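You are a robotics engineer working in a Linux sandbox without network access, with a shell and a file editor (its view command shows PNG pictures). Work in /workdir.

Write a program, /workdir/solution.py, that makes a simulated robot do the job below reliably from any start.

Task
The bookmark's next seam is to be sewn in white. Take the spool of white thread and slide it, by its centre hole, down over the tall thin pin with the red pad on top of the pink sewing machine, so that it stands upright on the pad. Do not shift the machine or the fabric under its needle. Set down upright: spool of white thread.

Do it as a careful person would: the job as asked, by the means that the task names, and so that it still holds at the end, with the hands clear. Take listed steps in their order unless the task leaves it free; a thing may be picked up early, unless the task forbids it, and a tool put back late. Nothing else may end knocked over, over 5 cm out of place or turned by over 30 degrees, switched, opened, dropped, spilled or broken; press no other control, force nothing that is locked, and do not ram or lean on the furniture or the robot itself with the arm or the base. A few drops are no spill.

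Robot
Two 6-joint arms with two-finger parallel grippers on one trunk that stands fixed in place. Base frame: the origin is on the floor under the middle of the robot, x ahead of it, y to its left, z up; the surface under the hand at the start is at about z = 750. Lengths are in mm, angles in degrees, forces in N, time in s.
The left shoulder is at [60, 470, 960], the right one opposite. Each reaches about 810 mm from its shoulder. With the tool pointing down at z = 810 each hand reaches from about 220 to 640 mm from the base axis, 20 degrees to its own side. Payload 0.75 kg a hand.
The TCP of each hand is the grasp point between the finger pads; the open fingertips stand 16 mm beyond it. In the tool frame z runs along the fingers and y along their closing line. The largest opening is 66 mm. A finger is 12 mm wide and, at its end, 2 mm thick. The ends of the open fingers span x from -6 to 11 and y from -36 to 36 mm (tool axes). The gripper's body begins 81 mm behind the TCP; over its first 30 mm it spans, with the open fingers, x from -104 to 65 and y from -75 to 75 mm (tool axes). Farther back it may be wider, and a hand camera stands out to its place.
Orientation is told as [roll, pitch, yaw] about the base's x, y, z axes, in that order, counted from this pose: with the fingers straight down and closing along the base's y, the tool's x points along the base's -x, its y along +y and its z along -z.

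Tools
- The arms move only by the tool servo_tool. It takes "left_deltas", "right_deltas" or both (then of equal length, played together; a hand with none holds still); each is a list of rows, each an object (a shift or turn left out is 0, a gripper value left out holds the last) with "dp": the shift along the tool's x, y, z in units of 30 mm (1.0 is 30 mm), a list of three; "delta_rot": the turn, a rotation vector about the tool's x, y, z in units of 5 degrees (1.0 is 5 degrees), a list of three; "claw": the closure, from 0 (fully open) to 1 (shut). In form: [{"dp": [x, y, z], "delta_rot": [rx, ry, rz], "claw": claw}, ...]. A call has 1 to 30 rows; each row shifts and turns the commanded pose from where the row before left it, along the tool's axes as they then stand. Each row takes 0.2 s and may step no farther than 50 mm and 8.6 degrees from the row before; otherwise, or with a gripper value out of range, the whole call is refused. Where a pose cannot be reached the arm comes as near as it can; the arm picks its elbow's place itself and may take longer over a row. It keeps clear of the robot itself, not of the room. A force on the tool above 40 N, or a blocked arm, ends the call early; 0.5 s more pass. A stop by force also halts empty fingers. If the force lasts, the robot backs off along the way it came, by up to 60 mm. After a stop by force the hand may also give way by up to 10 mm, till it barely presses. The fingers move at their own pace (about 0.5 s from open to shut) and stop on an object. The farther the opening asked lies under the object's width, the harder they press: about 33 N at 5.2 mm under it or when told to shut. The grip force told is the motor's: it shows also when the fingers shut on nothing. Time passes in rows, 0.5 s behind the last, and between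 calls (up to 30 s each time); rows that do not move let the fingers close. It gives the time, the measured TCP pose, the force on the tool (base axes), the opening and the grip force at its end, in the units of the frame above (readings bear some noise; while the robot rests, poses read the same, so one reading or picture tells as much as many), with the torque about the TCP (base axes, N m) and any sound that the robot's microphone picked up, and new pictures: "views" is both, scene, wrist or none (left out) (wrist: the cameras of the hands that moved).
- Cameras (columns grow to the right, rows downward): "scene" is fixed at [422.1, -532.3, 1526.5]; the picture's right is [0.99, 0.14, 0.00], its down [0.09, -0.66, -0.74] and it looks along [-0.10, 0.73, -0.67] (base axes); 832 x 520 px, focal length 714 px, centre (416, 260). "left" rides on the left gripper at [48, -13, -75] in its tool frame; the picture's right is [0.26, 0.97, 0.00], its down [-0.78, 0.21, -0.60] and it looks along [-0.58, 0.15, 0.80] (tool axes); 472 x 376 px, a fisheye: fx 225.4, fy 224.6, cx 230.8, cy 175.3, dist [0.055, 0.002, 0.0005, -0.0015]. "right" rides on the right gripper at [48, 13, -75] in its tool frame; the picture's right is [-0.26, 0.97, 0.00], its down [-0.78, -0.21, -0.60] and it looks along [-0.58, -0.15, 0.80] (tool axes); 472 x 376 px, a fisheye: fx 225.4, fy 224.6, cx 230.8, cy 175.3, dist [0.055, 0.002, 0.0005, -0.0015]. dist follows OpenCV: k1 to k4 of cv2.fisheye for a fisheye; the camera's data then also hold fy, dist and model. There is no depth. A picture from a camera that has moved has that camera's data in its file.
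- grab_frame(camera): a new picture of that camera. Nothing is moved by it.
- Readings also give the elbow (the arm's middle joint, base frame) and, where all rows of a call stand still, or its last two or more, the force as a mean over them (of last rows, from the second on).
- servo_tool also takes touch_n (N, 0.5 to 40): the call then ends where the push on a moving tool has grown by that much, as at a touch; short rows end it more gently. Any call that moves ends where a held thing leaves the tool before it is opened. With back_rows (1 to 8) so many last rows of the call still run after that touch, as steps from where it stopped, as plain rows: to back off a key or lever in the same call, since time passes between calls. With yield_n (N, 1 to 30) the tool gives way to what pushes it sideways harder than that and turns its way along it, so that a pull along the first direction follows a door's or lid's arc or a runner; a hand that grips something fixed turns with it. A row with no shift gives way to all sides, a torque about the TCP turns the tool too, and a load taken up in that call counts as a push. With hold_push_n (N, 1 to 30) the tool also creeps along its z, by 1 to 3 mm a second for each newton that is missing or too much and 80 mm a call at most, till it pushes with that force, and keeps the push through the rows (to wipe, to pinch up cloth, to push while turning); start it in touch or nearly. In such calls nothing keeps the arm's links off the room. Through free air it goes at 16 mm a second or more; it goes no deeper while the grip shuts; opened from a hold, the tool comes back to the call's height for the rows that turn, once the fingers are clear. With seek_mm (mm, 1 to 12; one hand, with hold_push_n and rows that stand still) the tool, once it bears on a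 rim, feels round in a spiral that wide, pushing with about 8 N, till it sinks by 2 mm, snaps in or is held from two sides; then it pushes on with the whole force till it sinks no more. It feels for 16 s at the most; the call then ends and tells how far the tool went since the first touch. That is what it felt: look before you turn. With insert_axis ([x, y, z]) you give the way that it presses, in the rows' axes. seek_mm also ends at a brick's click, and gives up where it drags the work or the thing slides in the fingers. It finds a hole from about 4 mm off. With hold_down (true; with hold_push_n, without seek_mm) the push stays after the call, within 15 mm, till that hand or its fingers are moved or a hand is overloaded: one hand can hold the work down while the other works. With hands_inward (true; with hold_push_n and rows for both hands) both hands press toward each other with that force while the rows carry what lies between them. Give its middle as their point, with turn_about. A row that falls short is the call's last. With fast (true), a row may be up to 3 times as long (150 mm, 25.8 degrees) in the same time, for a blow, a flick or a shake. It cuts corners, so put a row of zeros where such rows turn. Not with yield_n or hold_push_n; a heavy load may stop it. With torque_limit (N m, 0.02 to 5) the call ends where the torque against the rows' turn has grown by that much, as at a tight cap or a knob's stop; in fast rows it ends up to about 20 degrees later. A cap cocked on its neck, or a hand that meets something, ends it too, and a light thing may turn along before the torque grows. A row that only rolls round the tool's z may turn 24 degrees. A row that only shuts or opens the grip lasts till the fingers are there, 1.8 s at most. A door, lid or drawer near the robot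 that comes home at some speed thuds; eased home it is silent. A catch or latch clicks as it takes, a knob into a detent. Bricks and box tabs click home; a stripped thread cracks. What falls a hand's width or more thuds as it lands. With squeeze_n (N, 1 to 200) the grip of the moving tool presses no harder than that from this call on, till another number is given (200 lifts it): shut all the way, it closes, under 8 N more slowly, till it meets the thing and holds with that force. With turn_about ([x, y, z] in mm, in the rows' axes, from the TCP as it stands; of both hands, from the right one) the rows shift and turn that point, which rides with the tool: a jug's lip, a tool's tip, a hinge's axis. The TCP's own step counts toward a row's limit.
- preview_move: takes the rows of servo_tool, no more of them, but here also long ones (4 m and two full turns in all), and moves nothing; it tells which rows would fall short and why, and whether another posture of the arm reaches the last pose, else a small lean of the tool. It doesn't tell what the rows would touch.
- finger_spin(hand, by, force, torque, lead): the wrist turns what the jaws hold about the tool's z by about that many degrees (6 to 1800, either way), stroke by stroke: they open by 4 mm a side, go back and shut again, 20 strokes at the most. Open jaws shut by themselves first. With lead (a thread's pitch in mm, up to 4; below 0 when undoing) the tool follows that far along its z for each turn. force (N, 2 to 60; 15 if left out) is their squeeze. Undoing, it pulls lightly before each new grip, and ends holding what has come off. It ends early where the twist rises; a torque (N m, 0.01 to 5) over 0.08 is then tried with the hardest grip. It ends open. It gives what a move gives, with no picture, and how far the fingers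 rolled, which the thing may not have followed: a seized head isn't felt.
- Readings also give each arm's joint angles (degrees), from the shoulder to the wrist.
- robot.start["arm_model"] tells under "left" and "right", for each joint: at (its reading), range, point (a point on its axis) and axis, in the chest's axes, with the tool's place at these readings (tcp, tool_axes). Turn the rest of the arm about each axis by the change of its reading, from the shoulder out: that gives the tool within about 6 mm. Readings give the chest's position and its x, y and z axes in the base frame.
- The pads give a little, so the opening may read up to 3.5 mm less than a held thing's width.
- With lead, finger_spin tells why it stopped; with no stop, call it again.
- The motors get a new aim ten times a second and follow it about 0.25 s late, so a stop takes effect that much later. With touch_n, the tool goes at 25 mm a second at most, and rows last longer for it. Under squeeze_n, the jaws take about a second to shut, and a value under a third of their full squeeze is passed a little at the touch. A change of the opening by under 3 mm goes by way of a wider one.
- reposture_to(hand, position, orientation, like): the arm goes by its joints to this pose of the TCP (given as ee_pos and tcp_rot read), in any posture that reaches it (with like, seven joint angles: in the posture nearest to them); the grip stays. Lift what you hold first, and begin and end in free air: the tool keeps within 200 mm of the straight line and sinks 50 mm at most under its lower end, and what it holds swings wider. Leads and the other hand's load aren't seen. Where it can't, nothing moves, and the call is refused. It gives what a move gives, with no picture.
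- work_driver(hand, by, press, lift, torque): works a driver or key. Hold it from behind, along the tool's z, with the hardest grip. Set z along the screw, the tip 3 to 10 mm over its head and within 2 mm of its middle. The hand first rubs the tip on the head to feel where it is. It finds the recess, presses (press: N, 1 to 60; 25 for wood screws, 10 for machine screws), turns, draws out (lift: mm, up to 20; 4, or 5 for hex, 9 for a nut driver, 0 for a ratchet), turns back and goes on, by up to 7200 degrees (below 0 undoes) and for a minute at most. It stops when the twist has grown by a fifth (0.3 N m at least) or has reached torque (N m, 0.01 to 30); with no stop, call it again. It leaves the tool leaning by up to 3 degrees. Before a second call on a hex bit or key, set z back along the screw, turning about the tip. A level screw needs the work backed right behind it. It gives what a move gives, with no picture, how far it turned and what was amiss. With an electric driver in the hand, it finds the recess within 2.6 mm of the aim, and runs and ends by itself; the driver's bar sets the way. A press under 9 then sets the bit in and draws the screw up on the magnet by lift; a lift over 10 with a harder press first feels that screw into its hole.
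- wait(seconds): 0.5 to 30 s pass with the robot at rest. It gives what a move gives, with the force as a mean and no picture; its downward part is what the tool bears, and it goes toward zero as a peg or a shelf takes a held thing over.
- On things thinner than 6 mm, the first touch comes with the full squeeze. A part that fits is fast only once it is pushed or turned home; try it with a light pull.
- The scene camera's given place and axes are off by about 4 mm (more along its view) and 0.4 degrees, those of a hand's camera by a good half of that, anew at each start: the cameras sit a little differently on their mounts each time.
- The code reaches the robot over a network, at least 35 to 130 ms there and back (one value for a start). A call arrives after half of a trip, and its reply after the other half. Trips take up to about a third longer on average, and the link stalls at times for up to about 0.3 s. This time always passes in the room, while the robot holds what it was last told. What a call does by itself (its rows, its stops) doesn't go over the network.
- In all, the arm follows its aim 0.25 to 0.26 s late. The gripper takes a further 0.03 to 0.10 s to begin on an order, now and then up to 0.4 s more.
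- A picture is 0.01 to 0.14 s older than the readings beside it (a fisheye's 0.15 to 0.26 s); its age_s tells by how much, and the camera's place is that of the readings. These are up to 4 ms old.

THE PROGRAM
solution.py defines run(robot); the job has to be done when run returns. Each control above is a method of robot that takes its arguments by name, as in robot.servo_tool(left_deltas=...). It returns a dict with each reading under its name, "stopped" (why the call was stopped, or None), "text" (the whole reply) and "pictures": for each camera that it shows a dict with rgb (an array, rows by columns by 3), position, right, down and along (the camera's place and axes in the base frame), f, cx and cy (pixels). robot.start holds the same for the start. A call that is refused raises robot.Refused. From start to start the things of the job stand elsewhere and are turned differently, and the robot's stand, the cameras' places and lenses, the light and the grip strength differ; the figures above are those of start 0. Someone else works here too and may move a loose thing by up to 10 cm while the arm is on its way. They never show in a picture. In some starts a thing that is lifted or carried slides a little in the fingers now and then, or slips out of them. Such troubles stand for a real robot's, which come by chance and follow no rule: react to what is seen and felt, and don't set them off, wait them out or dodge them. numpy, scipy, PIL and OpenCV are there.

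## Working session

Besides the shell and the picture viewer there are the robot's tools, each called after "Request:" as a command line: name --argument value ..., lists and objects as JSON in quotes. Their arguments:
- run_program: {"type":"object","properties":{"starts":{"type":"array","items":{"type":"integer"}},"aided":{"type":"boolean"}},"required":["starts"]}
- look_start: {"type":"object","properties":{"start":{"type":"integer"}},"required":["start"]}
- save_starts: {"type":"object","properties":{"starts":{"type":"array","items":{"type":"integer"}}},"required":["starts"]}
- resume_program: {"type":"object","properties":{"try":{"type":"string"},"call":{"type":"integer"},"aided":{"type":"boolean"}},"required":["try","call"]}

Start 0 reads:
t: 0.0
left_ee_pos: [313.6, 166.6, 1134.3]
left_tcp_rot: [0.5, 0.4, 0.0]
left_wrist_force: [-0.2, 0.1, 0.6]
left_torque: [0.04, 0.0, 0.0]
left_gripper_width: 65.9
left_grasp_force: 0.0
left_joint angles: [50.1, 10.0, 0.0, 62.7, 0.0, 107.9, 50.1]
left_elbow: [130.9, 385.0, 1245.0]
right_ee_pos: [311.6, -168.5, 1138.6]
right_tcp_rot: [-0.5, 0.3, 0.1]
right_wrist_force: [-0.2, -0.4, -1.1]
right_torque: [0.05, -0.02, -0.03]
right_gripper_width: 65.9
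right_grasp_force: 0.0
right_joint angles: [50.2, 9.7, 0.0, 62.3, 0.0, 108.6, 50.0]
right_elbow: [130.1, -385.9, 1245.9]
chest position: [-0.1, -0.0, 960.0]
chest axes: [[1.0, 0.0, 0.0], [0.0, 1.0, 0.0], [0.0, 0.0, 1.0]]
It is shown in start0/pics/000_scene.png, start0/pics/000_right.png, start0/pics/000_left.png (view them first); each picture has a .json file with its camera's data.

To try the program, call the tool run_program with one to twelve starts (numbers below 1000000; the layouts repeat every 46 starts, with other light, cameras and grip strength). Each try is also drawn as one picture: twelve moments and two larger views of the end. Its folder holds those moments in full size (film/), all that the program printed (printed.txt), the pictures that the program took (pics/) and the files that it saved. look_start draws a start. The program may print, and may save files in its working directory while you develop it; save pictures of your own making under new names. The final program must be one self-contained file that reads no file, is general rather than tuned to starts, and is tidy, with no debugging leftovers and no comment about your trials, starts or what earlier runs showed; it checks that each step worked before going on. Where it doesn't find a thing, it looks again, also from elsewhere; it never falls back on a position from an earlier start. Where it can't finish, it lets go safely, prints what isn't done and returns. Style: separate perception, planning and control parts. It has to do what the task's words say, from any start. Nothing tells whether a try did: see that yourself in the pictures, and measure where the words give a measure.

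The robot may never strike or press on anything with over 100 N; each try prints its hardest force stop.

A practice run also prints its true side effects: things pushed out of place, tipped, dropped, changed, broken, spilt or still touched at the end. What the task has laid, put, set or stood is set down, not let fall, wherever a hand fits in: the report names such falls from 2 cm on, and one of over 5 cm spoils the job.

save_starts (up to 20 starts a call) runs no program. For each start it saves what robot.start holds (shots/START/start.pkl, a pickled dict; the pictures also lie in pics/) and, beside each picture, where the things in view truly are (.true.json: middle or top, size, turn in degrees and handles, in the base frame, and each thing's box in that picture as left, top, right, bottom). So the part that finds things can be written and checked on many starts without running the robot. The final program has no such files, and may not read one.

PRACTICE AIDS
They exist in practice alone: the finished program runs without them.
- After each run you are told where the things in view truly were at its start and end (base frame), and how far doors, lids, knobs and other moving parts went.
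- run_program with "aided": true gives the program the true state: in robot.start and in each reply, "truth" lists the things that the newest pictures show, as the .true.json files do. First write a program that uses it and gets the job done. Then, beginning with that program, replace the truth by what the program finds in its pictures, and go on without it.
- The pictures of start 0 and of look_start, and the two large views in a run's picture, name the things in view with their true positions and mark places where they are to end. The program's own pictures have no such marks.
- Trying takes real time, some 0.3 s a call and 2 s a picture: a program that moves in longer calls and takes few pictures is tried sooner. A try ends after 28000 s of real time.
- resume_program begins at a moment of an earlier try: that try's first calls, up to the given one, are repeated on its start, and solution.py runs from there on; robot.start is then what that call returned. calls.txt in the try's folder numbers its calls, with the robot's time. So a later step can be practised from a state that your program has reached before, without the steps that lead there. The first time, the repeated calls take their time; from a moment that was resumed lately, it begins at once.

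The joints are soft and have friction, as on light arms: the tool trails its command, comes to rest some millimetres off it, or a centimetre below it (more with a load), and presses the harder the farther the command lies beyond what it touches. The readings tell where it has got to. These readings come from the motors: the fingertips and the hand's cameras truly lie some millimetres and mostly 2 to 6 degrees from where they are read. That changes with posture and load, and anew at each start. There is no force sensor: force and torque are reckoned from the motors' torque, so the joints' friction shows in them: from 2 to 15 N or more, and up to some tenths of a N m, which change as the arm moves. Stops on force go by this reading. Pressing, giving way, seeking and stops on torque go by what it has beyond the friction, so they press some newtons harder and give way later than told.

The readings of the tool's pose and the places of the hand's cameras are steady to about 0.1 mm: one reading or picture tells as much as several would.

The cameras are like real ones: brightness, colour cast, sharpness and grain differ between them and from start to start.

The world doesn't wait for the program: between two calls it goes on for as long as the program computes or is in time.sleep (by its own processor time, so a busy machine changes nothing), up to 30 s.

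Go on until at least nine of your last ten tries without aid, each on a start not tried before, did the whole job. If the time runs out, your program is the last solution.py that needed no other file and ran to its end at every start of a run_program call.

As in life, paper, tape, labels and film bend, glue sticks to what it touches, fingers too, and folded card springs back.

```bash
cd /workdir; ls -laR . | head -50; cat start0/pics/*.json; nproc; python3 -V; pip list 2>/dev/null
```

```text
.:
total 16
drwxr-xr-x  4 agent agent 4096 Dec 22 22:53 .
drwxr-xr-x 22 root  root  4096 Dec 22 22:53 ..
drwxr-xr-x  2 agent agent 4096 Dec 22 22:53 pics
drwxr-xr-x  3 agent agent 4096 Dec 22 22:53 start0

./pics:
total 8
drwxr-xr-x 2 agent agent 4096 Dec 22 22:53 .
drwxr-xr-x 4 agent agent 4096 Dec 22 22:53 ..

./start0:
total 12
drwxr-xr-x 3 agent agent 4096 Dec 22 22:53 .
drwxr-xr-x 4 agent agent 4096 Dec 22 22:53 ..
drwxr-xr-x 2 agent agent 4096 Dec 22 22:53 pics

./start0/pics:
total 1064
drwxr-xr-x 2 agent agent   4096 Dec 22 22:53 .
drwxr-xr-x 3 agent agent   4096 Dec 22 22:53 ..
-rw-r--r-- 1 agent agent    270 Jan  1  1970 000_left.json
-rw-r--r-- 1 agent agent 218440 Jan  1  1970 000_left.png
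-rw-r--r-- 1 agent agent    273 Jan  1  1970 000_right.json
-rw-r--r-- 1 agent agent 205754 Jan  1  1970 000_right.png
-rw-r--r-- 1 agent agent    195 Jan  1  1970 000_scene.json
-rw-r--r-- 1 agent agent 638900 Jan  1  1970 000_scene.png
{"position": [266.9, 153.2, 1209.8], "right": [-0.2561, 0.9666, 0.0083], "down": [0.7794, 0.2014, 0.5934], "along": [0.5719, 0.1585, -0.8049], "f": 225.4, "cx": 230.8, "cy": 175.3, "fy": 224.6, "dist": [0.055, 0.002, 0.0005, -0.0015], "model": "fisheye", "age_s": 0.186}{"position": [264.2, -155.2, 1213.8], "right": [0.2542, 0.9671, -0.0104], "down": [0.7794, -0.1984, 0.5944], "along": [0.5728, -0.1591, -0.8042], "f": 225.4, "cx": 230.8, "cy": 175.3, "fy": 224.6, "dist": [0.055, 0.002, 0.0005, -0.0015], "model": "fisheye", "age_s": 0.196}{"position": [422.1, -532.3, 1526.5], "right": [0.9901, 0.1405, 0.0], "down": [0.0943, -0.6643, -0.7415], "along": [-0.1042, 0.7342, -0.6709], "f": 714.3, "cx": 416.0, "cy": 260.0, "age_s": 0.07}2
Python 3.13.15
```

View /workdir/start0/pics/000_scene.png

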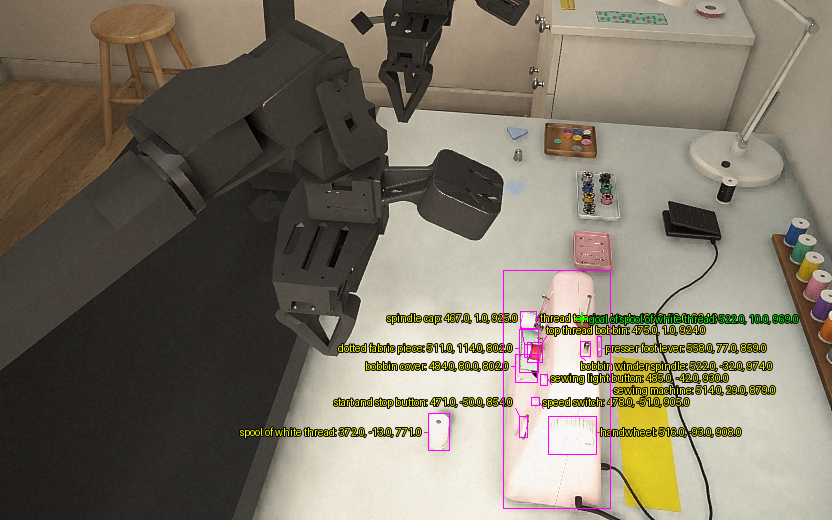

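View /workdir/start0/pics/000_right.png

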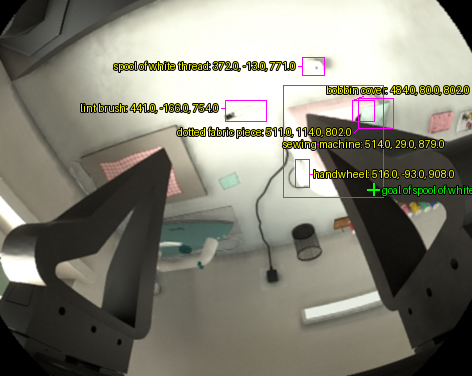

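View /workdir/start0/pics/000_left.png

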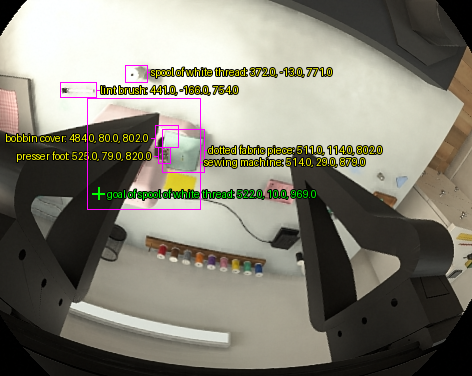

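Request:
save_starts --starts '[0,1,2,3,4,5,6,7,8,9,10,11,12,13,14,15,16,17,18,19]'

```text
shots/0: start.pkl, pics/000_scene.true.json, pics/000_right.true.json, pics/000_left.true.json
shots/1: start.pkl, pics/000_scene.true.json, pics/000_right.true.json, pics/000_left.true.json
shots/2: start.pkl, pics/000_scene.true.json, pics/000_right.true.json, pics/000_left.true.json
shots/3: start.pkl, pics/000_scene.true.json, pics/000_right.true.json, pics/000_left.true.json
shots/4: start.pkl, pics/000_scene.true.json, pics/000_right.true.json, pics/000_left.true.json
shots/5: start.pkl, pics/000_scene.true.json, pics/000_right.true.json, pics/000_left.true.json
shots/6: start.pkl, pics/000_scene.true.json, pics/000_right.true.json, pics/000_left.true.json
shots/7: start.pkl, pics/000_scene.true.json, pics/000_right.true.json, pics/000_left.true.json
shots/8: start.pkl, pics/000_scene.true.json, pics/000_right.true.json, pics/000_left.true.json
shots/9: start.pkl, pics/000_scene.true.json, pics/000_right.true.json, pics/000_left.true.json
shots/10: start.pkl, pics/000_scene.true.json, pics/000_right.true.json, pics/000_left.true.json
shots/11: start.pkl, pics/000_scene.true.json, pics/000_right.true.json, pics/000_left.true.json
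shots/12: start.pkl, pics/000_scene.true.json, pics/000_right.true.json, pics/000_left.true.json
shots/13: start.pkl, pics/000_scene.true.json, pics/000_right.true.json, pics/000_left.true.json
shots/14: start.pkl, pics/000_scene.true.json, pics/000_right.true.json, pics/000_left.true.json
shots/15: start.pkl, pics/000_scene.true.json, pics/000_right.true.json, pics/000_left.true.json
shots/16: start.pkl, pics/000_scene.true.json, pics/000_right.true.json, pics/000_left.true.json
shots/17: start.pkl, pics/000_scene.true.json, pics/000_right.true.json, pics/000_left.true.json
shots/18: start.pkl, pics/000_scene.true.json, pics/000_right.true.json, pics/000_left.true.json
shots/19: start.pkl, pics/000_scene.true.json, pics/000_right.true.json, pics/000_left.true.json
```

```bash
cd /workdir; ls -R shots | head -30; cat shots/0/pics/*scene*.true.json; python3 -c "
import pickle
d=pickle.load(open('shots/0/start.pkl','rb'))
for k,v in d.items():
    if k=='pictures':
        for c,p in v.items(): print(c,{a:(b if a!='rgb' else b.shape) for a,b in p.items()})
    else: print(k,repr(v))
import cv2,scipy,numpy; print(cv2.__version__,scipy.__version__,numpy.__version__)
"; python3 -c "import matplotlib" ; python3 -c "import sklearn"; python3 -c "import torch"; free -g; which gcc g++
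```

```text
shots:
0
1
10
11
12
13
14
15
16
17
18
19
2
3
4
5
6
7
8
9

shots/0:
pics
start.pkl

shots/0/pics:
000_left.json
000_left.png
000_left.true.json
{"time_s": 0.0, "things": [{"name": "spool of white thread", "centre": [372.0, -13.0, 771.0], "size": [26.0, 26.0, 42.0], "yaw": -79.0, "tilt": 0, "foot_top_z": [750.0, 792.0], "box": [428, 413, 449, 450]}, {"name": "spool pin", "top": [522.0, 10.0, 969.0], "size": [27.0, 27.0], "yaw": -90.0}, {"name": "thread tension knob", "centre": [466.0, 50.0, 924.0], "handles": [[467.0, 50.0, 923.0]], "moves": "turns", "axis": [0.99, 0.0, -0.17], "pivot": [485.0, 50.0, 920.0], "now": 135.0, "shut_open": [0.0, 270.0], "box": [520, 311, 536, 328]}, {"name": "sewing light button", "centre": [485.0, -42.0, 930.0], "handles": [[481.0, -42.0, 931.0]], "moves": "slides", "axis": [0.99, 0.0, -0.17], "now": -0.0, "shut_open": [0.0, 2.0], "box": [540, 374, 547, 385]}, {"name": "bobbin winder spindle", "centre": [522.0, -32.0, 974.0], "moves": "turns", "axis": [0.0, 0.0, 1.0], "pivot": [522.0, -32.0, 968.0], "now": -0.0, "shut_open": [0.0, 360.0], "box": [580, 341, 590, 356]}, {"name": "speed switch", "centre": [478.0, -51.0, 905.0], "handles": [[478.0, -51.0, 905.0]], "moves": "slides", "axis": [0.0, -1.0, 0.0], "now": 0.0, "shut_open": [0.0, 10.0], "box": [531, 397, 539, 405]}, {"name": "spindle cap", "centre": [467.0, 1.0, 925.0], "size": [14.0, 14.0, 4.0], "yaw": -90.0, "tilt": 80, "foot_top_z": [918.0, 933.0], "box": [524, 344, 531, 357]}, {"name": "top thread bobbin", "centre": [475.0, 1.0, 924.0], "size": [20.0, 20.0, 11.0], "yaw": -90.0, "tilt": 80, "foot_top_z": [912.0, 935.0], "box": [527, 342, 542, 362]}, {"name": "handwheel", "centre": [516.0, -93.0, 908.0], "handles": [[516.0, -93.0, 908.0]], "moves": "turns", "axis": [0.0, -1.0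, 0.0], "pivot": [516.0, -85.0, 908.0], "now": -0.0, "shut_open": [0.0, 360.0], "box": [548, 416, 596, 454]}, {"name": "start and stop button", "centre": [471.0, -50.0, 854.0], "handles": [[468.0, -50.0, 855.0]], "moves": "slides", "axis": [0.99, 0.0, -0.17], "now": -0.0, "shut_open": [0.0, 2.0], "box": [519, 416, 527, 437]}, {"name": "presser foot lever", "centre": [558.0, 77.0, 859.0], "handles": [[560.0, 77.0, 852.0]], "moves": "turns", "axis": [0.0, -1.0, 0.0], "pivot": [551.0, 77.0, 877.0], "now": -0.0, "shut_open": [0.0, 75.0], "box": [597, 336, 601, 356]}, {"name": "bobbin cover", "centre": [484.0, 80.0, 802.0], "handles": [[465.0, 80.0, 802.0]], "moves": "slides", "axis": [-1.0, 0.0, 0.0], "now": 0.0, "shut_open": [0.0, 34.0], "box": [515, 354, 537, 382]}, {"name": "presser foot", "centre": [525.0, 79.0, 820.0], "moves": "slides", "axis": [0.0, 0.0, 1.0], "now": 0.5, "shut_open": [0.0, 7.0]}, {"name": "dotted fabric piece", "centre": [511.0, 114.0, 802.0], "corners": [[555.0, 73.0, 804.0], [554.0, 154.0, 790.0], [467.0, 155.0, 795.0], [467.0, 73.0, 804.0]], "top_z": 806.0, "own_corners": [[467.0, 155.0, 795.0], [467.0, 73.0, 804.0], [555.0, 73.0, 804.0], [554.0, 154.0, 790.0]], "lies_open": 0.96, "box": [519, 329, 538, 372]}, {"name": "sewing machine", "centre": [514.0, 29.0, 879.0], "size": [228.0, 115.0, 258.0], "yaw": -90.0, "tilt": 0, "foot_top_z": [750.0, 1008.0], "box": [503, 270, 610, 508]}, {"name": "lint brush", "centre": [441.0, -166.0, 754.0], "size": [92.0, 12.0, 8.0], "yaw": -82.0, "tilt": 0, "foot_top_z": [750.0, 758.0]}]}stopped None
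text 't: 0.0\nleft_ee_pos: [313.6, 166.6, 1134.3]\nleft_tcp_rot: [0.5, 0.4, 0.0]\nleft_wrist_force: [-0.2, 0.1, 0.6]\nleft_torque: [0.04, 0.0, 0.0]\nleft_gripper_width: 65.9\nleft_grasp_force: 0.0\nleft_joint angles: [50.1, 10.0, 0.0, 62.7, 0.0, 107.9, 50.1]\nleft_elbow: [130.9, 385.0, 1245.0]\nright_ee_pos: [311.6, -168.5, 1138.6]\nright_tcp_rot: [-0.5, 0.3, 0.1]\nright_wrist_force: [-0.2, -0.4, -1.1]\nright_torque: [0.05, -0.02, -0.03]\nright_gripper_width: 65.9\nright_grasp_force: 0.0\nright_joint angles: [50.2, 9.7, 0.0, 62.3, 0.0, 108.6, 50.0]\nright_elbow: [130.1, -385.9, 1245.9]\nchest position: [-0.1, -0.0, 960.0]\nchest axes: [[1.0, 0.0, 0.0], [0.0, 1.0, 0.0], [0.0, 0.0, 1.0]]'
t 0.0
left_ee_pos [313.6, 166.6, 1134.3]
left_tcp_rot [0.5, 0.4, 0.0]
left_wrist_force [-0.2, 0.1, 0.6]
left_torque [0.04, 0.0, 0.0]
left_gripper_width 65.9
left_grasp_force 0.0
left_joint angles [50.1, 10.0, 0.0, 62.7, 0.0, 107.9, 50.1]
left_elbow [130.9, 385.0, 1245.0]
right_ee_pos [311.6, -168.5, 1138.6]
right_tcp_rot [-0.5, 0.3, 0.1]
right_wrist_force [-0.2, -0.4, -1.1]
right_torque [0.05, -0.02, -0.03]
right_gripper_width 65.9
right_grasp_force 0.0
right_joint angles [50.2, 9.7, 0.0, 62.3, 0.0, 108.6, 50.0]
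right_elbow [130.1, -385.9, 1245.9]
chest position [-0.1, -0.0, 960.0]
chest axes [[1.0, 0.0, 0.0], [0.0, 1.0, 0.0], [0.0, 0.0, 1.0]]
scene {'position': array([ 422.1, -532.3, 1526.5]), 'right': array([0.9901, 0.1405, 0.    ]), 'down': array([ 0.0943, -0.6643, -0.7415]), 'along': array([-0.1042,  0.7342, -0.6709]), 'f': 714.3, 'cx': 416.0, 'cy': 260.0, 'age_s': 0.07, 'rgb': (520, 832, 3)}
right {'position': array([ 264.2, -155.2, 1213.8]), 'right': array([ 0.2542,  0.9671, -0.0104]), 'down': array([ 0.7794, -0.1984,  0.5944]), 'along': array([ 0.5728, -0.1591, -0.8042]), 'f': 225.4, 'cx': 230.8, 'cy': 175.3, 'fy': 224.6, 'dist': array([ 0.055 ,  0.002 ,  0.0005, -0.0015]), 'model': 'fisheye', 'age_s': 0.196, 'rgb': (376, 472, 3)}
left {'position': array([ 266.9,  153.2, 1209.8]), 'right': array([-0.2561,  0.9666,  0.0083]), 'down': array([0.7794, 0.2014, 0.5934]), 'along': array([ 0.5719,  0.1585, -0.8049]), 'f': 225.4, 'cx': 230.8, 'cy': 175.3, 'fy': 224.6, 'dist': array([ 0.055 ,  0.002 ,  0.0005, -0.0015]), 'model': 'fisheye', 'age_s': 0.186, 'rgb': (376, 472, 3)}
arm_model {'left': {'at': [50.1, 10.04, 0.0, 62.68, 0.03, 107.91, 50.06], 'range': [[-175.0, 175.0], [-104.0, 70.0], [0.0, 0.0], [2.0, 178.0], [-175.0, 175.0], [-105.0, 126.0], [-175.0, 175.0]], 'point': [[60.0, 470.0, -48.0], [60.0, 470.0, 0.0], [60.0, 470.0, 0.0], [131.2, 384.9, 285.0], [253.7, 238.4, 344.5], [314.9, 165.2, 374.2], [314.1, 166.0, 269.4]], 'axis': [[0.0, 0.0, -1.0], [0.7671, 0.6415, 0.0], [0.0, 0.0, 0.0], [0.7671, 0.6415, 0.0], [-0.6125, 0.7325, -0.2971], [0.7672, 0.6414, -0.0005], [0.0074, -0.0081, 0.9999]], 'slides': [False, False, False, False, False, False, False], 'tcp': [313.5, 166.8, 174.4], 'tool_axes': [[-1.0, 0.0001, 0.0066], [0.0001, 1.0, 0.008], [-0.0066, 0.0081, -0.9999]]}, 'right':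 {'at': [50.16, 9.73, 0.0, 62.27, 0.0, 108.61, 50.04], 'range': [[-175.0, 175.0], [-104.0, 70.0], [0.0, 0.0], [2.0, 178.0], [-175.0, 175.0], [-105.0, 126.0], [-175.0, 175.0]], 'point': [[60.0, -470.0, -48.1], [60.0, -470.0, 0.0], [60.0, -470.0, 0.0], [130.1, -386.0, 285.6], [252.0, -240.0, 347.4], [312.9, -166.9, 378.3], [312.2, -167.8, 273.6]], 'axis': [[0.0, 0.0, 1.0], [-0.7678, 0.6407, 0.0], [0.0, 0.0, 0.0], [-0.7678, 0.6407, 0.0], [0.6093, 0.7302, 0.309], [-0.7678, 0.6407, 0.0], [-0.0068, -0.0082, -0.9999]], 'slides': [False, False, False, False, False, False, False], 'tcp': [311.6, -168.6, 178.6], 'tool_axes': [[-1.0, -0.0013, 0.006], [-0.0013, 1.0, -0.0082], [-0.006, -0.0082, -0.9999]]}}
4.12.0 1.16.1 2.3.5
               total        used        free      shared  buff/cache   available
Mem:               3           0           3           0           0           3
Swap:              0           0           0Traceback (most recent call last):
  File "<string>", line 1, in <module>
    import matplotlib
ModuleNotFoundError: No module named 'matplotlib'
Traceback (most recent call last):
  File "<string>", line 1, in <module>
    import sklearn
ModuleNotFoundError: No module named 'sklearn'
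Traceback (most recent call last):
  File "<string>", line 1, in <module>
    import torch
ModuleNotFoundError: No module named 'torch'
which: no gcc in (/usr/local/sbin:/usr/local/bin:/usr/sbin:/usr/bin:/sbin:/bin)
which: no g++ in (/usr/local/sbin:/usr/local/bin:/usr/sbin:/usr/bin:/sbin:/bin)
```

```bash
cd /workdir; mkdir -p dev view; cat > dev/montage.py <<'E'
import sys,cv2,numpy as np
def montage(ims,cols,path,scale=1.0):
    ims=[cv2.resize(i,None,fx=scale,fy=scale,interpolation=cv2.INTER_AREA if scale<1 else cv2.INTER_CUBIC) for i in ims]
    h=max(i.shape[0] for i in ims);w=max(i.shape[1] for i in ims)
    rows=(len(ims)+cols-1)//cols
    o=np.zeros((rows*h,cols*w,3),np.uint8)
    for k,i in enumerate(ims):
        o[k//cols*h:k//cols*h+i.shape[0],k%cols*w:k%cols*w+i.shape[1]]=i
    cv2.imwrite(path,o)
E
cat > dev/t1.py <<'E'
import pickle,json,cv2,numpy as np,glob
from montage import montage
ims=[]
for s in range(20):
    d=pickle.load(open(f'shots/{s}/start.pkl','rb'))
    T={t['name']:t for t in json.load(open(f'shots/{s}/pics/000_scene.true.json'))['things']}
    for c in ('left','right'):
        for t in json.load(open(f'shots/{s}/pics/000_{c}.true.json'))['things']: T.setdefault(t['name'],t)
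    sp=T.get('spool of white thread',{});m=T['sewing machine']
    print(s,sp.get('centre'),sp.get('size'),sp.get('tilt'),'pin',T.get('spool pin',{}).get('top'),m['centre'],m['yaw'],m['size'],m['foot_top_z'],d['pictures']['scene']['position'],d['pictures']['scene']['f'],d['left_ee_pos'],[n for n in T if 'spool' in n and n not in('spool pin','spool of white thread')])
    im=d['pictures']['scene']['rgb'][:,:,::-1].copy();cv2.putText(im,str(s),(10,30),0,1,(0,0,255),2);ims.append(im)
montage(ims[:6],2,'view/a.png');montage(ims[6:12],2,'view/b.png');montage(ims[12:20],2,'view/c.png',0.9)
E
python3 dev/t1.py
```

```text
0 [372.0, -13.0, 771.0] [26.0, 26.0, 42.0] 0 pin [522.0, 10.0, 969.0] [514.0, 29.0, 879.0] -90.0 [228.0, 115.0, 258.0] [750.0, 1008.0] [ 422.1 -532.3 1526.5] 714.3 [313.6, 166.6, 1134.3] []
1 [264.0, -126.0, 771.0] [26.0, 26.0, 42.0] 0 pin [522.0, 60.0, 969.0] [514.0, 79.0, 879.0] -90.0 [228.0, 115.0, 258.0] [750.0, 1008.0] [ 760.2  -43.4 1646.7] 714.3 [270.0, 106.4, 1094.8] []
2 [375.0, -41.0, 771.0] [26.0, 26.0, 42.0] 0 pin [522.0, 60.0, 969.0] [514.0, 79.0, 879.0] -90.0 [228.0, 115.0, 258.0] [750.0, 1008.0] [ 740.2 -426.9 1447.4] 714.3 [310.8, 171.1, 1095.0] []
3 [438.0, -116.0, 771.0] [26.0, 26.0, 42.0] 0 pin [572.0, 60.0, 969.0] [564.0, 79.0, 879.0] -90.0 [228.0, 115.0, 258.0] [750.0, 1008.0] [ 349.5 -629.1 1471.2] 654.5 [281.4, 73.0, 1093.8] []
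4 [332.0, -18.0, 771.0] [26.0, 26.0, 42.0] 0 pin [472.0, 10.0, 969.0] [464.0, 29.0, 879.0] -90.0 [228.0, 115.0, 258.0] [750.0, 1008.0] [ 638.9  390.8 1508.6] 714.3 [277.9, 84.4, 1095.0] []
5 [392.0, -92.0, 771.0] [26.0, 26.0, 42.0] 0 pin [522.0, 10.0, 969.0] [514.0, 29.0, 879.0] -90.0 [228.0, 115.0, 258.0] [750.0, 1008.0] [ 235.4 -605.8 1436.7] 667.2 [275.1, 91.6, 1094.5] []
6 [335.0, -17.0, 771.0] [26.0, 26.0, 42.0] 0 pin [472.0, 60.0, 969.0] [464.0, 79.0, 879.0] -90.0 [228.0, 115.0, 258.0] [750.0, 1008.0] [ 769.6 -424.2 1362.5] 714.3 [316.8, 159.2, 1095.3] []
7 [394.0, -201.0, 771.0] [26.0, 26.0, 42.0] 0 pin [522.0, 10.0, 969.0] [514.0, 29.0, 879.0] -90.0 [228.0, 115.0, 258.0] [750.0, 1008.0] [ 640.5 -440.4 1590.8] 646.5 [280.7, 74.2, 1094.1] []
8 [288.0, -108.0, 771.0] [26.0, 26.0, 42.0] 0 pin [472.0, 60.0, 969.0] [464.0, 79.0, 879.0] -90.0 [228.0, 115.0, 258.0] [750.0, 1008.0] [ 679.1  347.3 1534.9] 714.3 [282.2, 69.0, 1094.3] []
9 [317.0, -69.0, 771.0] [26.0, 26.0, 42.0] 0 pin [522.0, 60.0, 969.0] [514.0, 79.0, 879.0] -90.0 [228.0, 115.0, 258.0] [750.0, 1008.0] [ 689.6 -544.7 1439.1] 714.3 [266.3, 114.7, 1094.1] []
10 [384.0, -145.0, 771.0] [26.0, 26.0, 42.0] 0 pin [572.0, 60.0, 969.0] [564.0, 79.0, 879.0] -90.0 [228.0, 115.0, 258.0] [750.0, 1008.0] [ 569.9  578.5 1427. ] 714.3 [284.0, 62.0, 1093.8] []
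11 [225.0, -91.0, 771.0] [26.0, 26.0, 42.0] 0 pin [522.0, 60.0, 969.0] [514.0, 79.0, 879.0] -90.0 [228.0, 115.0, 258.0] [750.0, 1008.0] [ 687.4 -526.4 1484.1] 714.3 [268.2, 111.1, 1094.9] []
12 [300.0, -171.0, 771.0] [26.0, 26.0, 42.0] 0 pin [522.0, 10.0, 969.0] [514.0, 29.0, 879.0] -90.0 [228.0, 115.0, 258.0] [750.0, 1008.0] [ 744.9  244.2 1572.2] 714.3 [277.2, 87.0, 1094.5] []
13 [383.0, -39.0, 771.0] [26.0, 26.0, 42.0] 0 pin [522.0, 110.0, 969.0] [514.0, 129.0, 879.0] -90.0 [228.0, 115.0, 258.0] [750.0, 1008.0] [ 751.7 -411.6 1464.5] 714.3 [313.6, 164.5, 1094.7] []
14 [399.0, -30.0, 771.0] [26.0, 26.0, 42.0] 0 pin [572.0, 10.0, 969.0] [564.0, 29.0, 879.0] -90.0 [228.0, 115.0, 258.0] [750.0, 1008.0] [ 853.4 -459.5 1387.1] 714.3 [260.1, 127.5, 1135.1] []
15 [323.0, -141.0, 771.0] [26.0, 26.0, 42.0] 0 pin [522.0, 10.0, 969.0] [514.0, 29.0, 879.0] -90.0 [228.0, 115.0, 258.0] [750.0, 1008.0] [ 604.2 -501.7 1545.3] 714.3 [277.2, 84.7, 1093.9] []
16 [369.0, 52.0, 771.0] [26.0, 26.0, 42.0] 0 pin [522.0, 110.0, 969.0] [514.0, 129.0, 879.0] -90.0 [228.0, 115.0, 258.0] [750.0, 1008.0] [ 505.1 -491.7 1472. ] 714.3 [293.8, 198.6, 1095.8] []
17 [367.0, -30.0, 771.0] [26.0, 26.0, 42.0] 0 pin [522.0, 60.0, 969.0] [514.0, 79.0, 879.0] -90.0 [228.0, 115.0, 258.0] [750.0, 1008.0] [ 758.  -279.1 1561.5] 714.3 [265.9, 116.5, 1115.9] []
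18 [327.0, -68.0, 771.0] [26.0, 26.0, 42.0] 0 pin [522.0, 60.0, 969.0] [514.0, 79.0, 879.0] -90.0 [228.0, 115.0, 258.0] [750.0, 1008.0] [ 748.1 -485.3 1419.6] 714.3 [278.0, 84.0, 1094.6] []
19 [271.0, -38.0, 771.0] [26.0, 26.0, 42.0] 0 pin [522.0, 60.0, 969.0] [514.0, 79.0, 879.0] -90.0 [228.0, 115.0, 258.0] [750.0, 1008.0] [ 657.2  250.5 1653.2] 714.3 [270.9, 104.2, 1095.2] []
```

View /workdir/view/a.png

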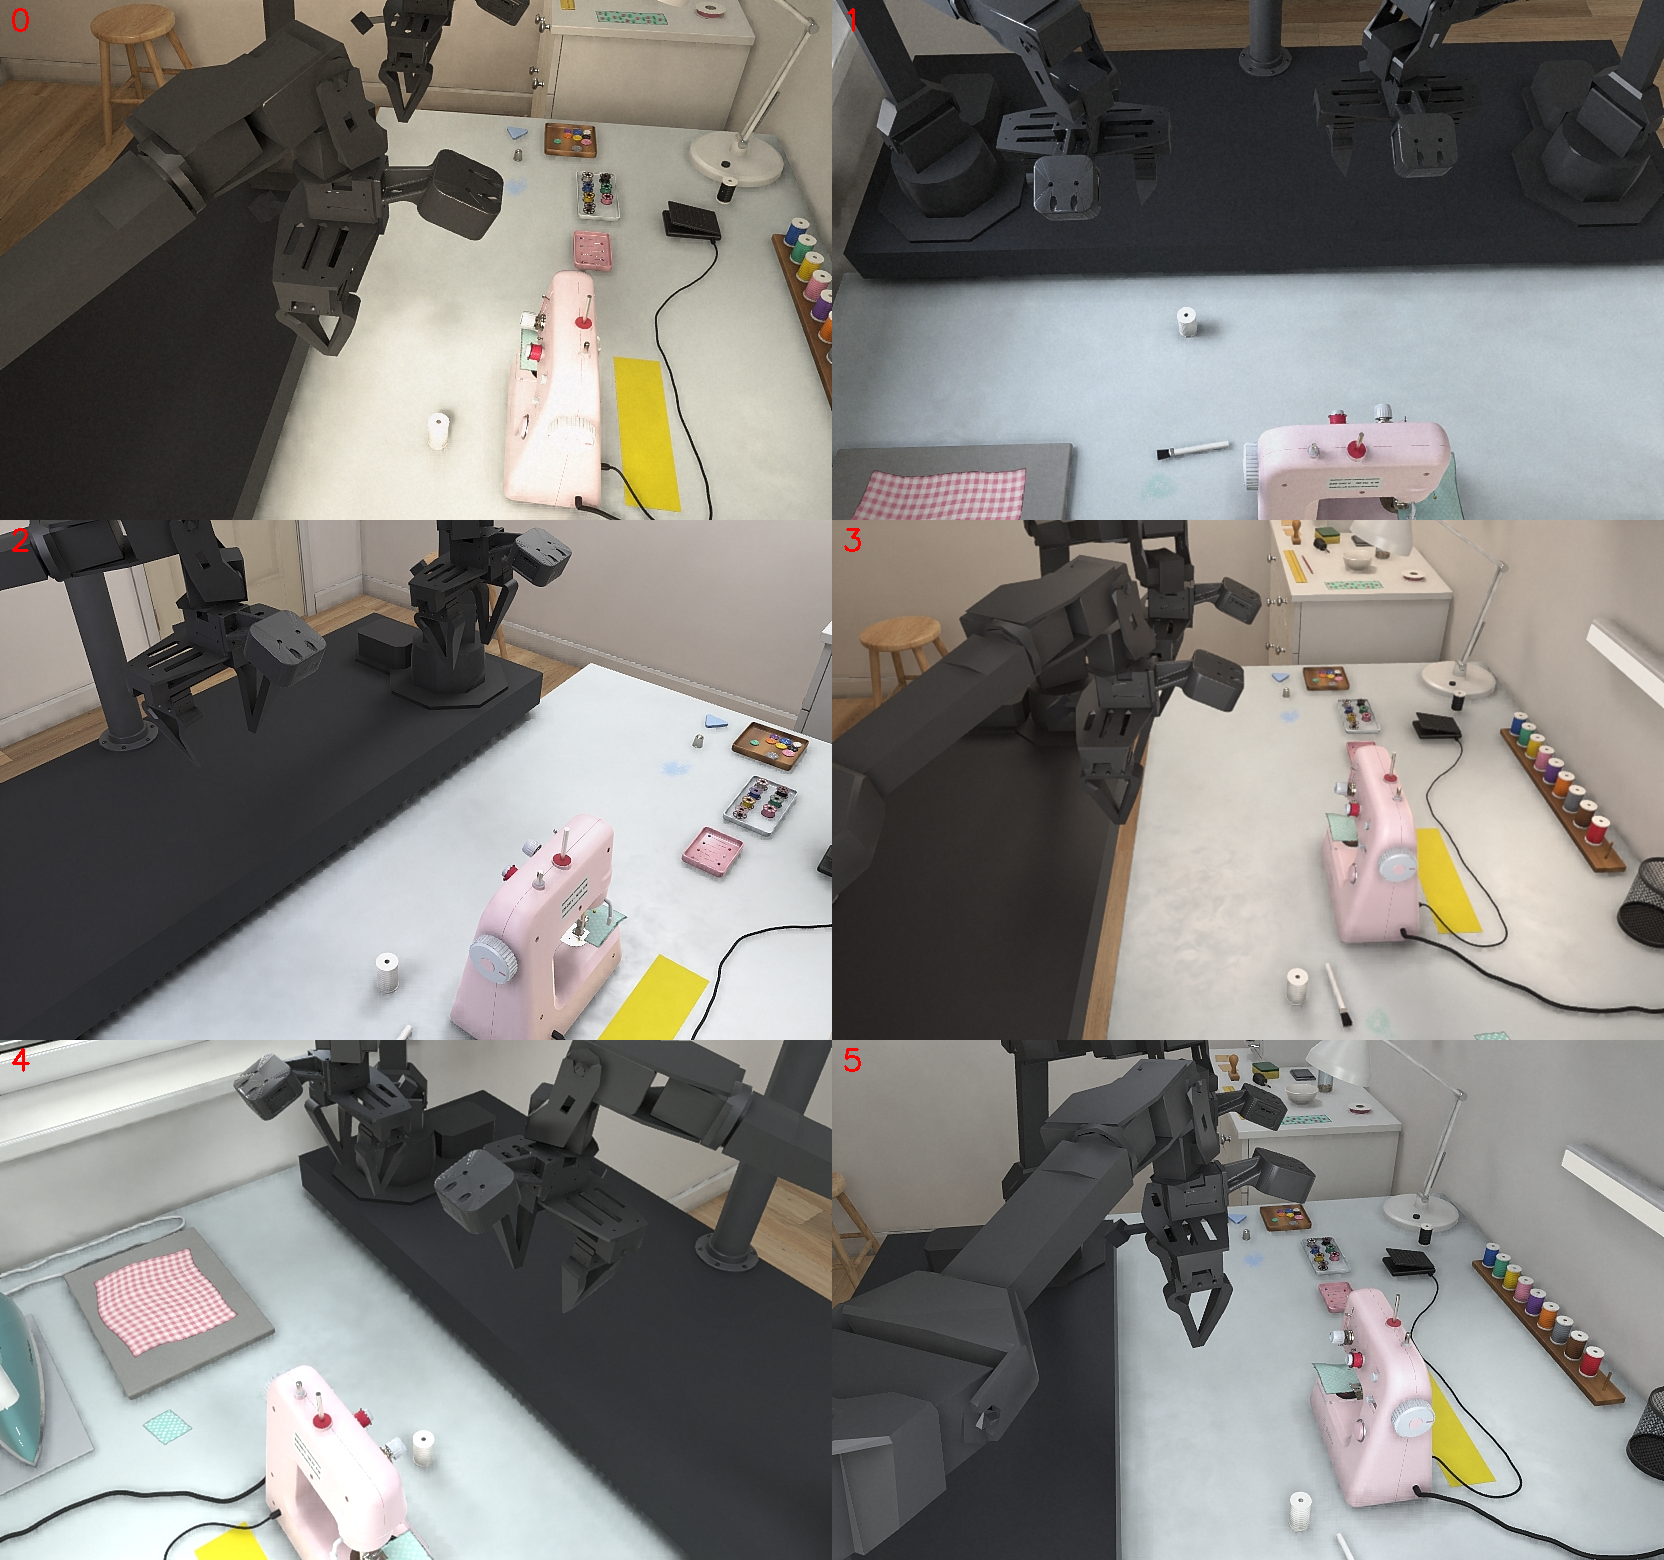

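```bash
cd /workdir; cat > dev/t2.py <<'E'
import pickle,json,cv2,numpy as np,glob
from montage import montage
def proj(p,X):
    d=np.array(X,float)-p['position'];x,y,z=d@p['right'],d@p['down'],d@p['along']
    return p['cx']+p['f']*x/z,p['cy']+p['f']*y/z
a=[];b=[]
for s in range(20):
    d=pickle.load(open(f'shots/{s}/start.pkl','rb'))
    T={t['name']:t for t in json.load(open(f'shots/{s}/pics/000_scene.true.json'))['things']}
    p=d['pictures']['scene'];im=p['rgb'][:,:,::-1].copy()
    for L,X in((a,T['spool of white thread']['centre']),(b,np.add(T['spool pin']['top'],[0,0,15]))):
        u,v=proj(p,X)
        c=cv2.getRectSubPix(im,(72,72),(round(u)+.5,round(v)+.5));c=cv2.resize(c,None,fx=4.5,fy=4.5,interpolation=cv2.INTER_CUBIC);cv2.putText(c,str(s),(10,30),0,1,(0,0,255),2);L.append(c)
montage(a,5,'view/a.png');montage(b,5,'view/b.png')
E
python3 dev/t2.py
```

```text
(no output)
```

View /workdir/view/a.png

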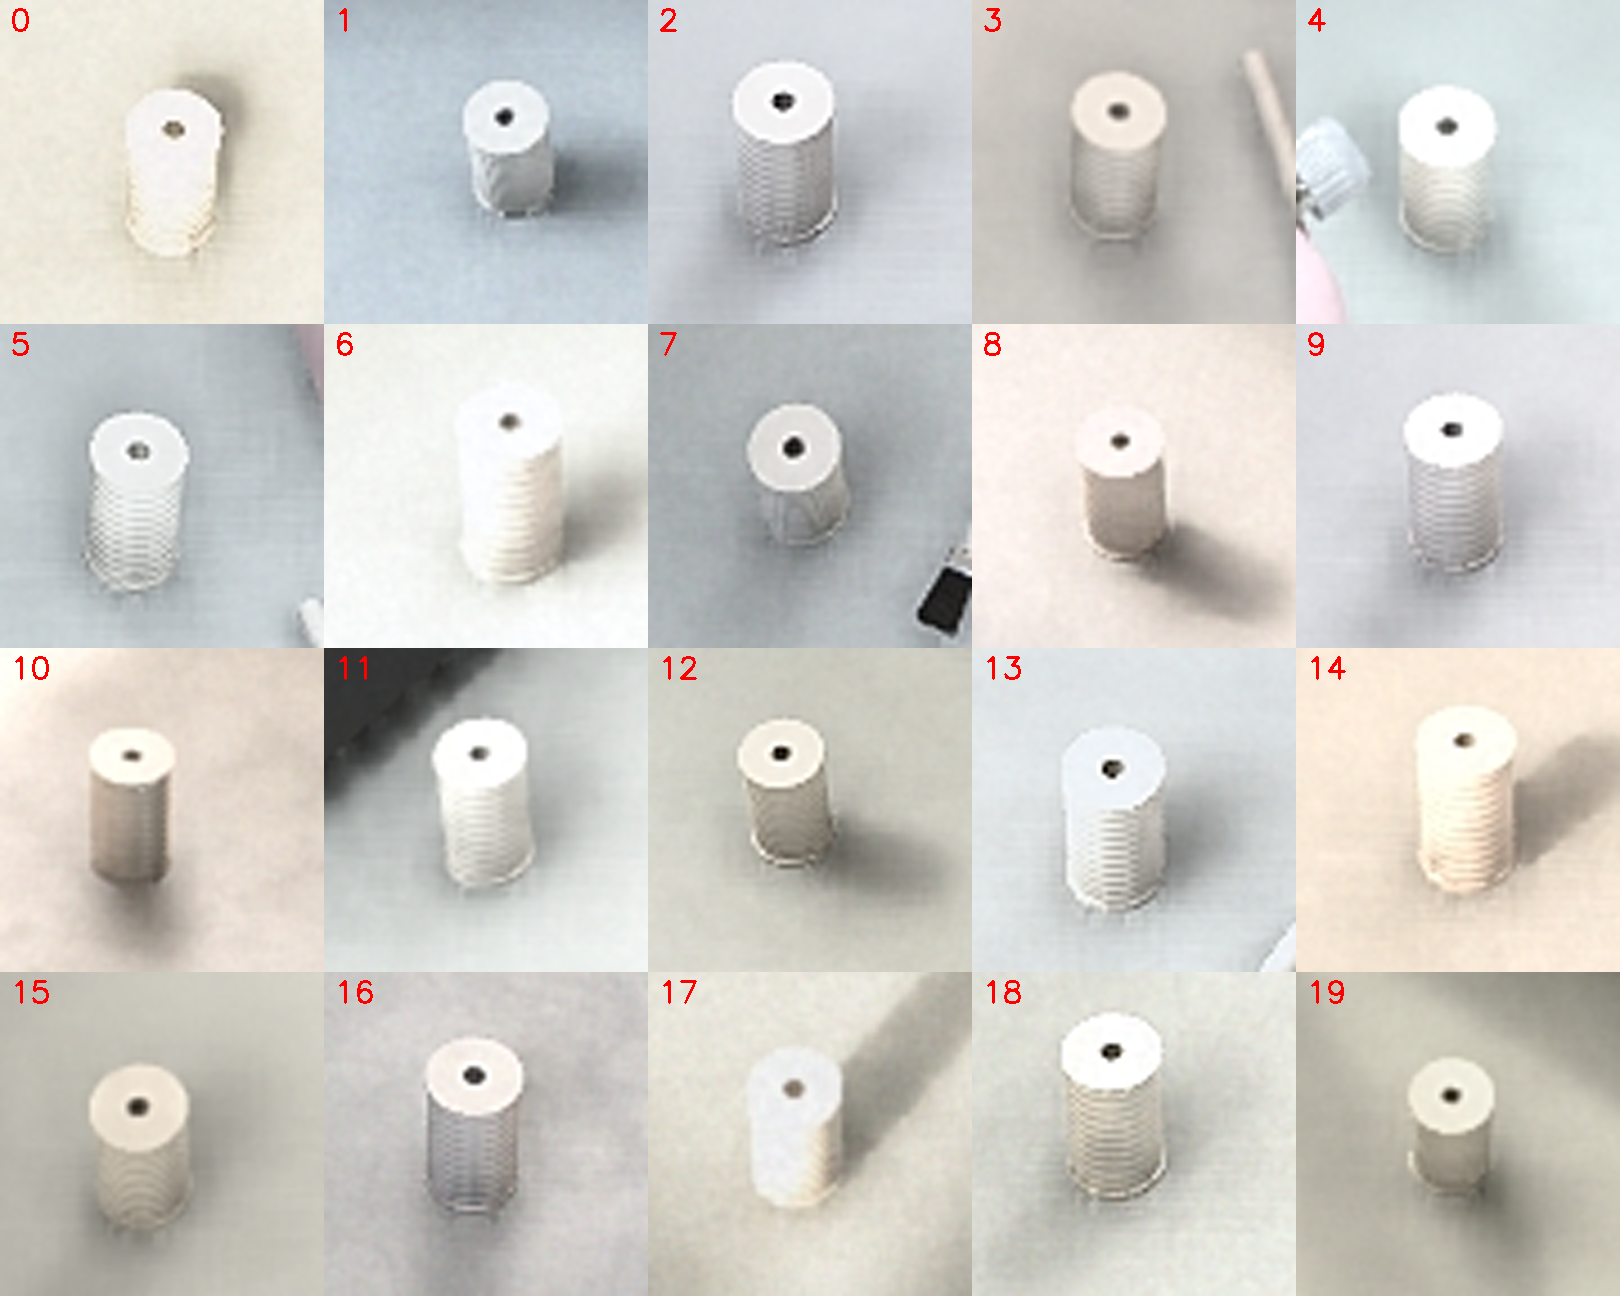

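View /workdir/view/b.png

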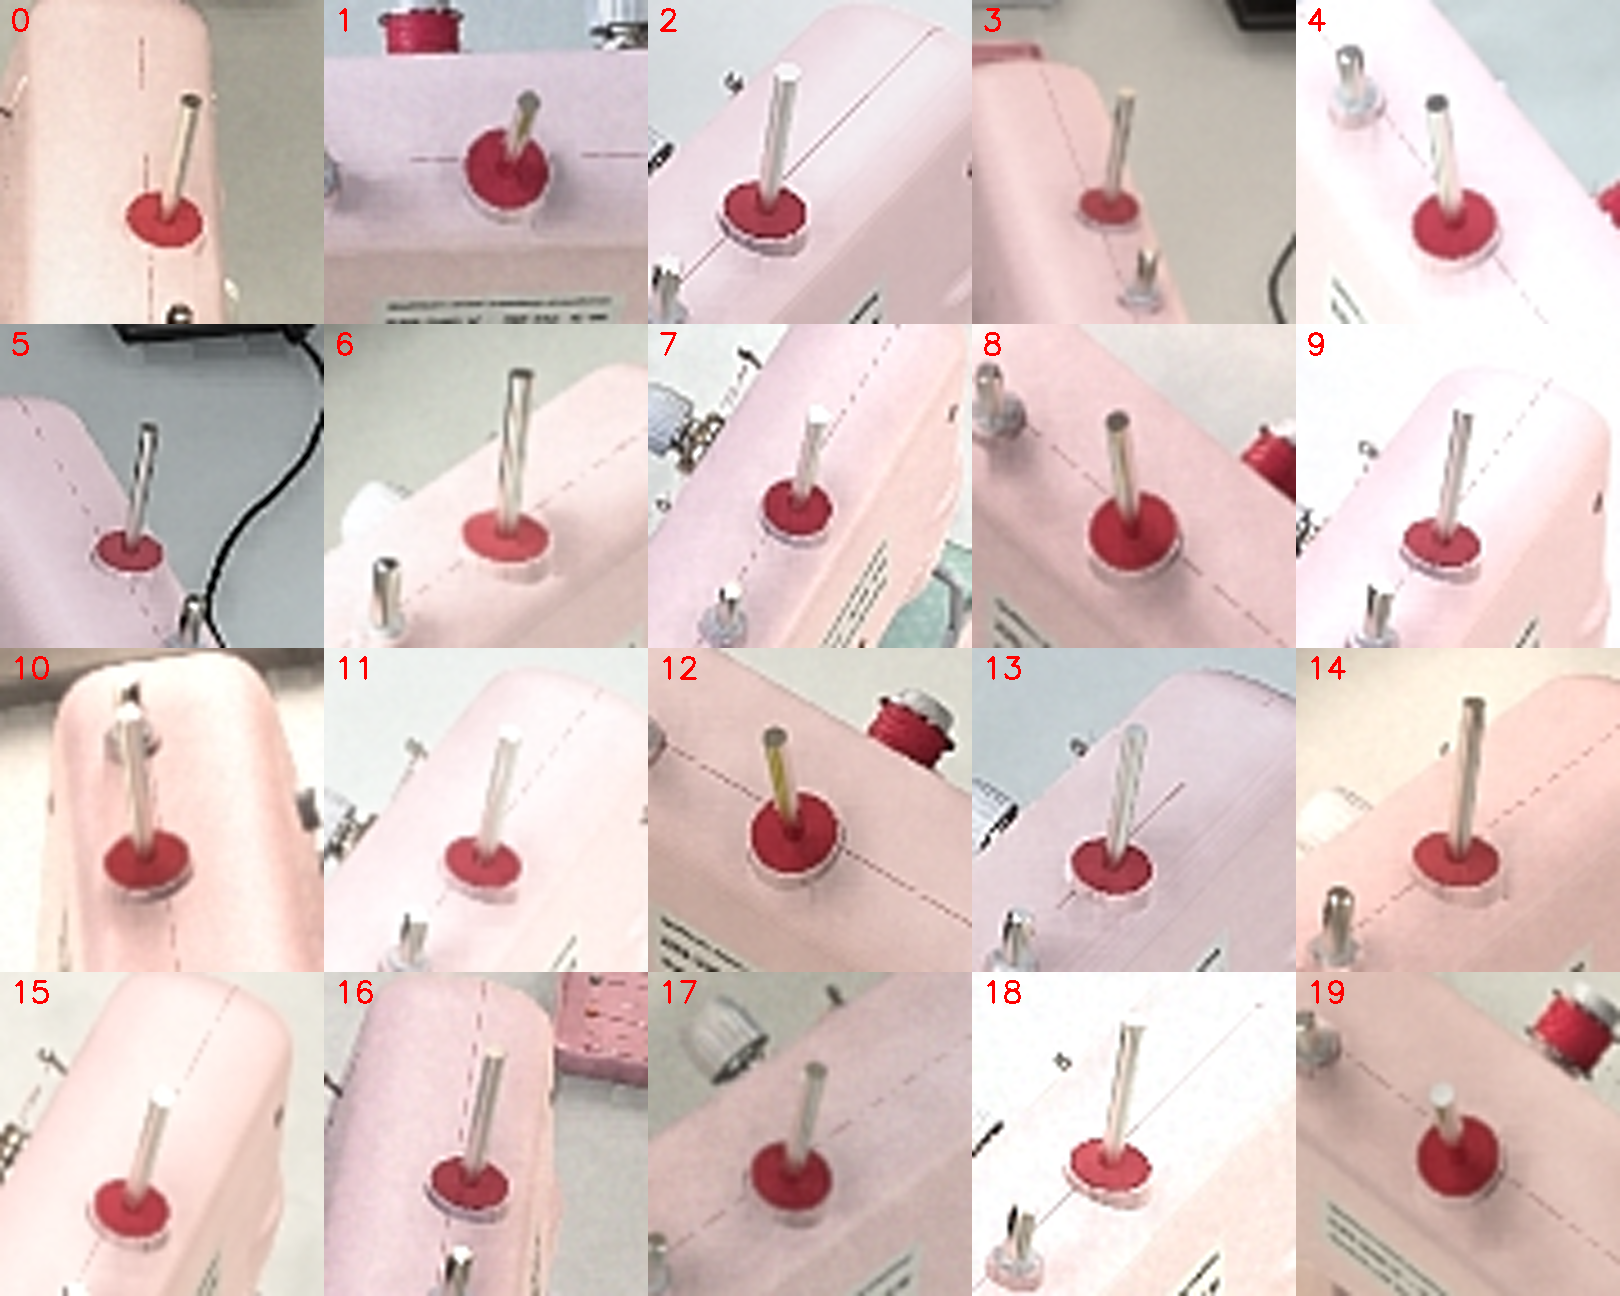

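Request:
save_starts --starts '[20,21,22,23,24,25,26,27,28,29,30,31,32,33,34,35,36,37,38,39]'

```text
shots/20: start.pkl, pics/000_scene.true.json, pics/000_right.true.json, pics/000_left.true.json
shots/21: start.pkl, pics/000_scene.true.json, pics/000_right.true.json, pics/000_left.true.json
shots/22: start.pkl, pics/000_scene.true.json, pics/000_right.true.json, pics/000_left.true.json
shots/23: start.pkl, pics/000_scene.true.json, pics/000_right.true.json, pics/000_left.true.json
shots/24: start.pkl, pics/000_scene.true.json, pics/000_right.true.json, pics/000_left.true.json
shots/25: start.pkl, pics/000_scene.true.json, pics/000_right.true.json, pics/000_left.true.json
shots/26: start.pkl, pics/000_scene.true.json, pics/000_right.true.json, pics/000_left.true.json
shots/27: start.pkl, pics/000_scene.true.json, pics/000_right.true.json, pics/000_left.true.json
shots/28: start.pkl, pics/000_scene.true.json, pics/000_right.true.json, pics/000_left.true.json
shots/29: start.pkl, pics/000_scene.true.json, pics/000_right.true.json, pics/000_left.true.json
shots/30: start.pkl, pics/000_scene.true.json, pics/000_right.true.json, pics/000_left.true.json
shots/31: start.pkl, pics/000_scene.true.json, pics/000_right.true.json, pics/000_left.true.json
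shots/32: start.pkl, pics/000_scene.true.json, pics/000_right.true.json, pics/000_left.true.json
shots/33: start.pkl, pics/000_scene.true.json, pics/000_right.true.json, pics/000_left.true.json
shots/34: start.pkl, pics/000_scene.true.json, pics/000_right.true.json, pics/000_left.true.json
shots/35: start.pkl, pics/000_scene.true.json, pics/000_right.true.json, pics/000_left.true.json
shots/36: start.pkl, pics/000_scene.true.json, pics/000_right.true.json, pics/000_left.true.json
shots/37: start.pkl, pics/000_scene.true.json, pics/000_right.true.json, pics/000_left.true.json
shots/38: start.pkl, pics/000_scene.true.json, pics/000_right.true.json, pics/000_left.true.json
shots/39: start.pkl, pics/000_scene.true.json, pics/000_right.true.json, pics/000_left.true.json
```

Request:
save_starts --starts '[40,41,42,43,44,45,46,47,48,49,50,51,52,53,54,55,56,57,58,59]'

```text
shots/40: start.pkl, pics/000_scene.true.json, pics/000_right.true.json, pics/000_left.true.json
shots/41: start.pkl, pics/000_scene.true.json, pics/000_right.true.json, pics/000_left.true.json
shots/42: start.pkl, pics/000_scene.true.json, pics/000_right.true.json, pics/000_left.true.json
shots/43: start.pkl, pics/000_scene.true.json, pics/000_right.true.json, pics/000_left.true.json
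shots/44: start.pkl, pics/000_scene.true.json, pics/000_right.true.json, pics/000_left.true.json
shots/45: start.pkl, pics/000_scene.true.json, pics/000_right.true.json, pics/000_left.true.json
shots/46: start.pkl, pics/000_scene.true.json, pics/000_right.true.json, pics/000_left.true.json
shots/47: start.pkl, pics/000_scene.true.json, pics/000_right.true.json, pics/000_left.true.json
shots/48: start.pkl, pics/000_scene.true.json, pics/000_right.true.json, pics/000_left.true.json
shots/49: start.pkl, pics/000_scene.true.json, pics/000_right.true.json, pics/000_left.true.json
shots/50: start.pkl, pics/000_scene.true.json, pics/000_right.true.json, pics/000_left.true.json
shots/51: start.pkl, pics/000_scene.true.json, pics/000_right.true.json, pics/000_left.true.json
shots/52: start.pkl, pics/000_scene.true.json, pics/000_right.true.json, pics/000_left.true.json
shots/53: start.pkl, pics/000_scene.true.json, pics/000_right.true.json, pics/000_left.true.json
shots/54: start.pkl, pics/000_scene.true.json, pics/000_right.true.json, pics/000_left.true.json
shots/55: start.pkl, pics/000_scene.true.json, pics/000_right.true.json, pics/000_left.true.json
shots/56: start.pkl, pics/000_scene.true.json, pics/000_right.true.json, pics/000_left.true.json
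shots/57: start.pkl, pics/000_scene.true.json, pics/000_right.true.json, pics/000_left.true.json
shots/58: start.pkl, pics/000_scene.true.json, pics/000_right.true.json, pics/000_left.true.json
shots/59: start.pkl, pics/000_scene.true.json, pics/000_right.true.json, pics/000_left.true.json
```

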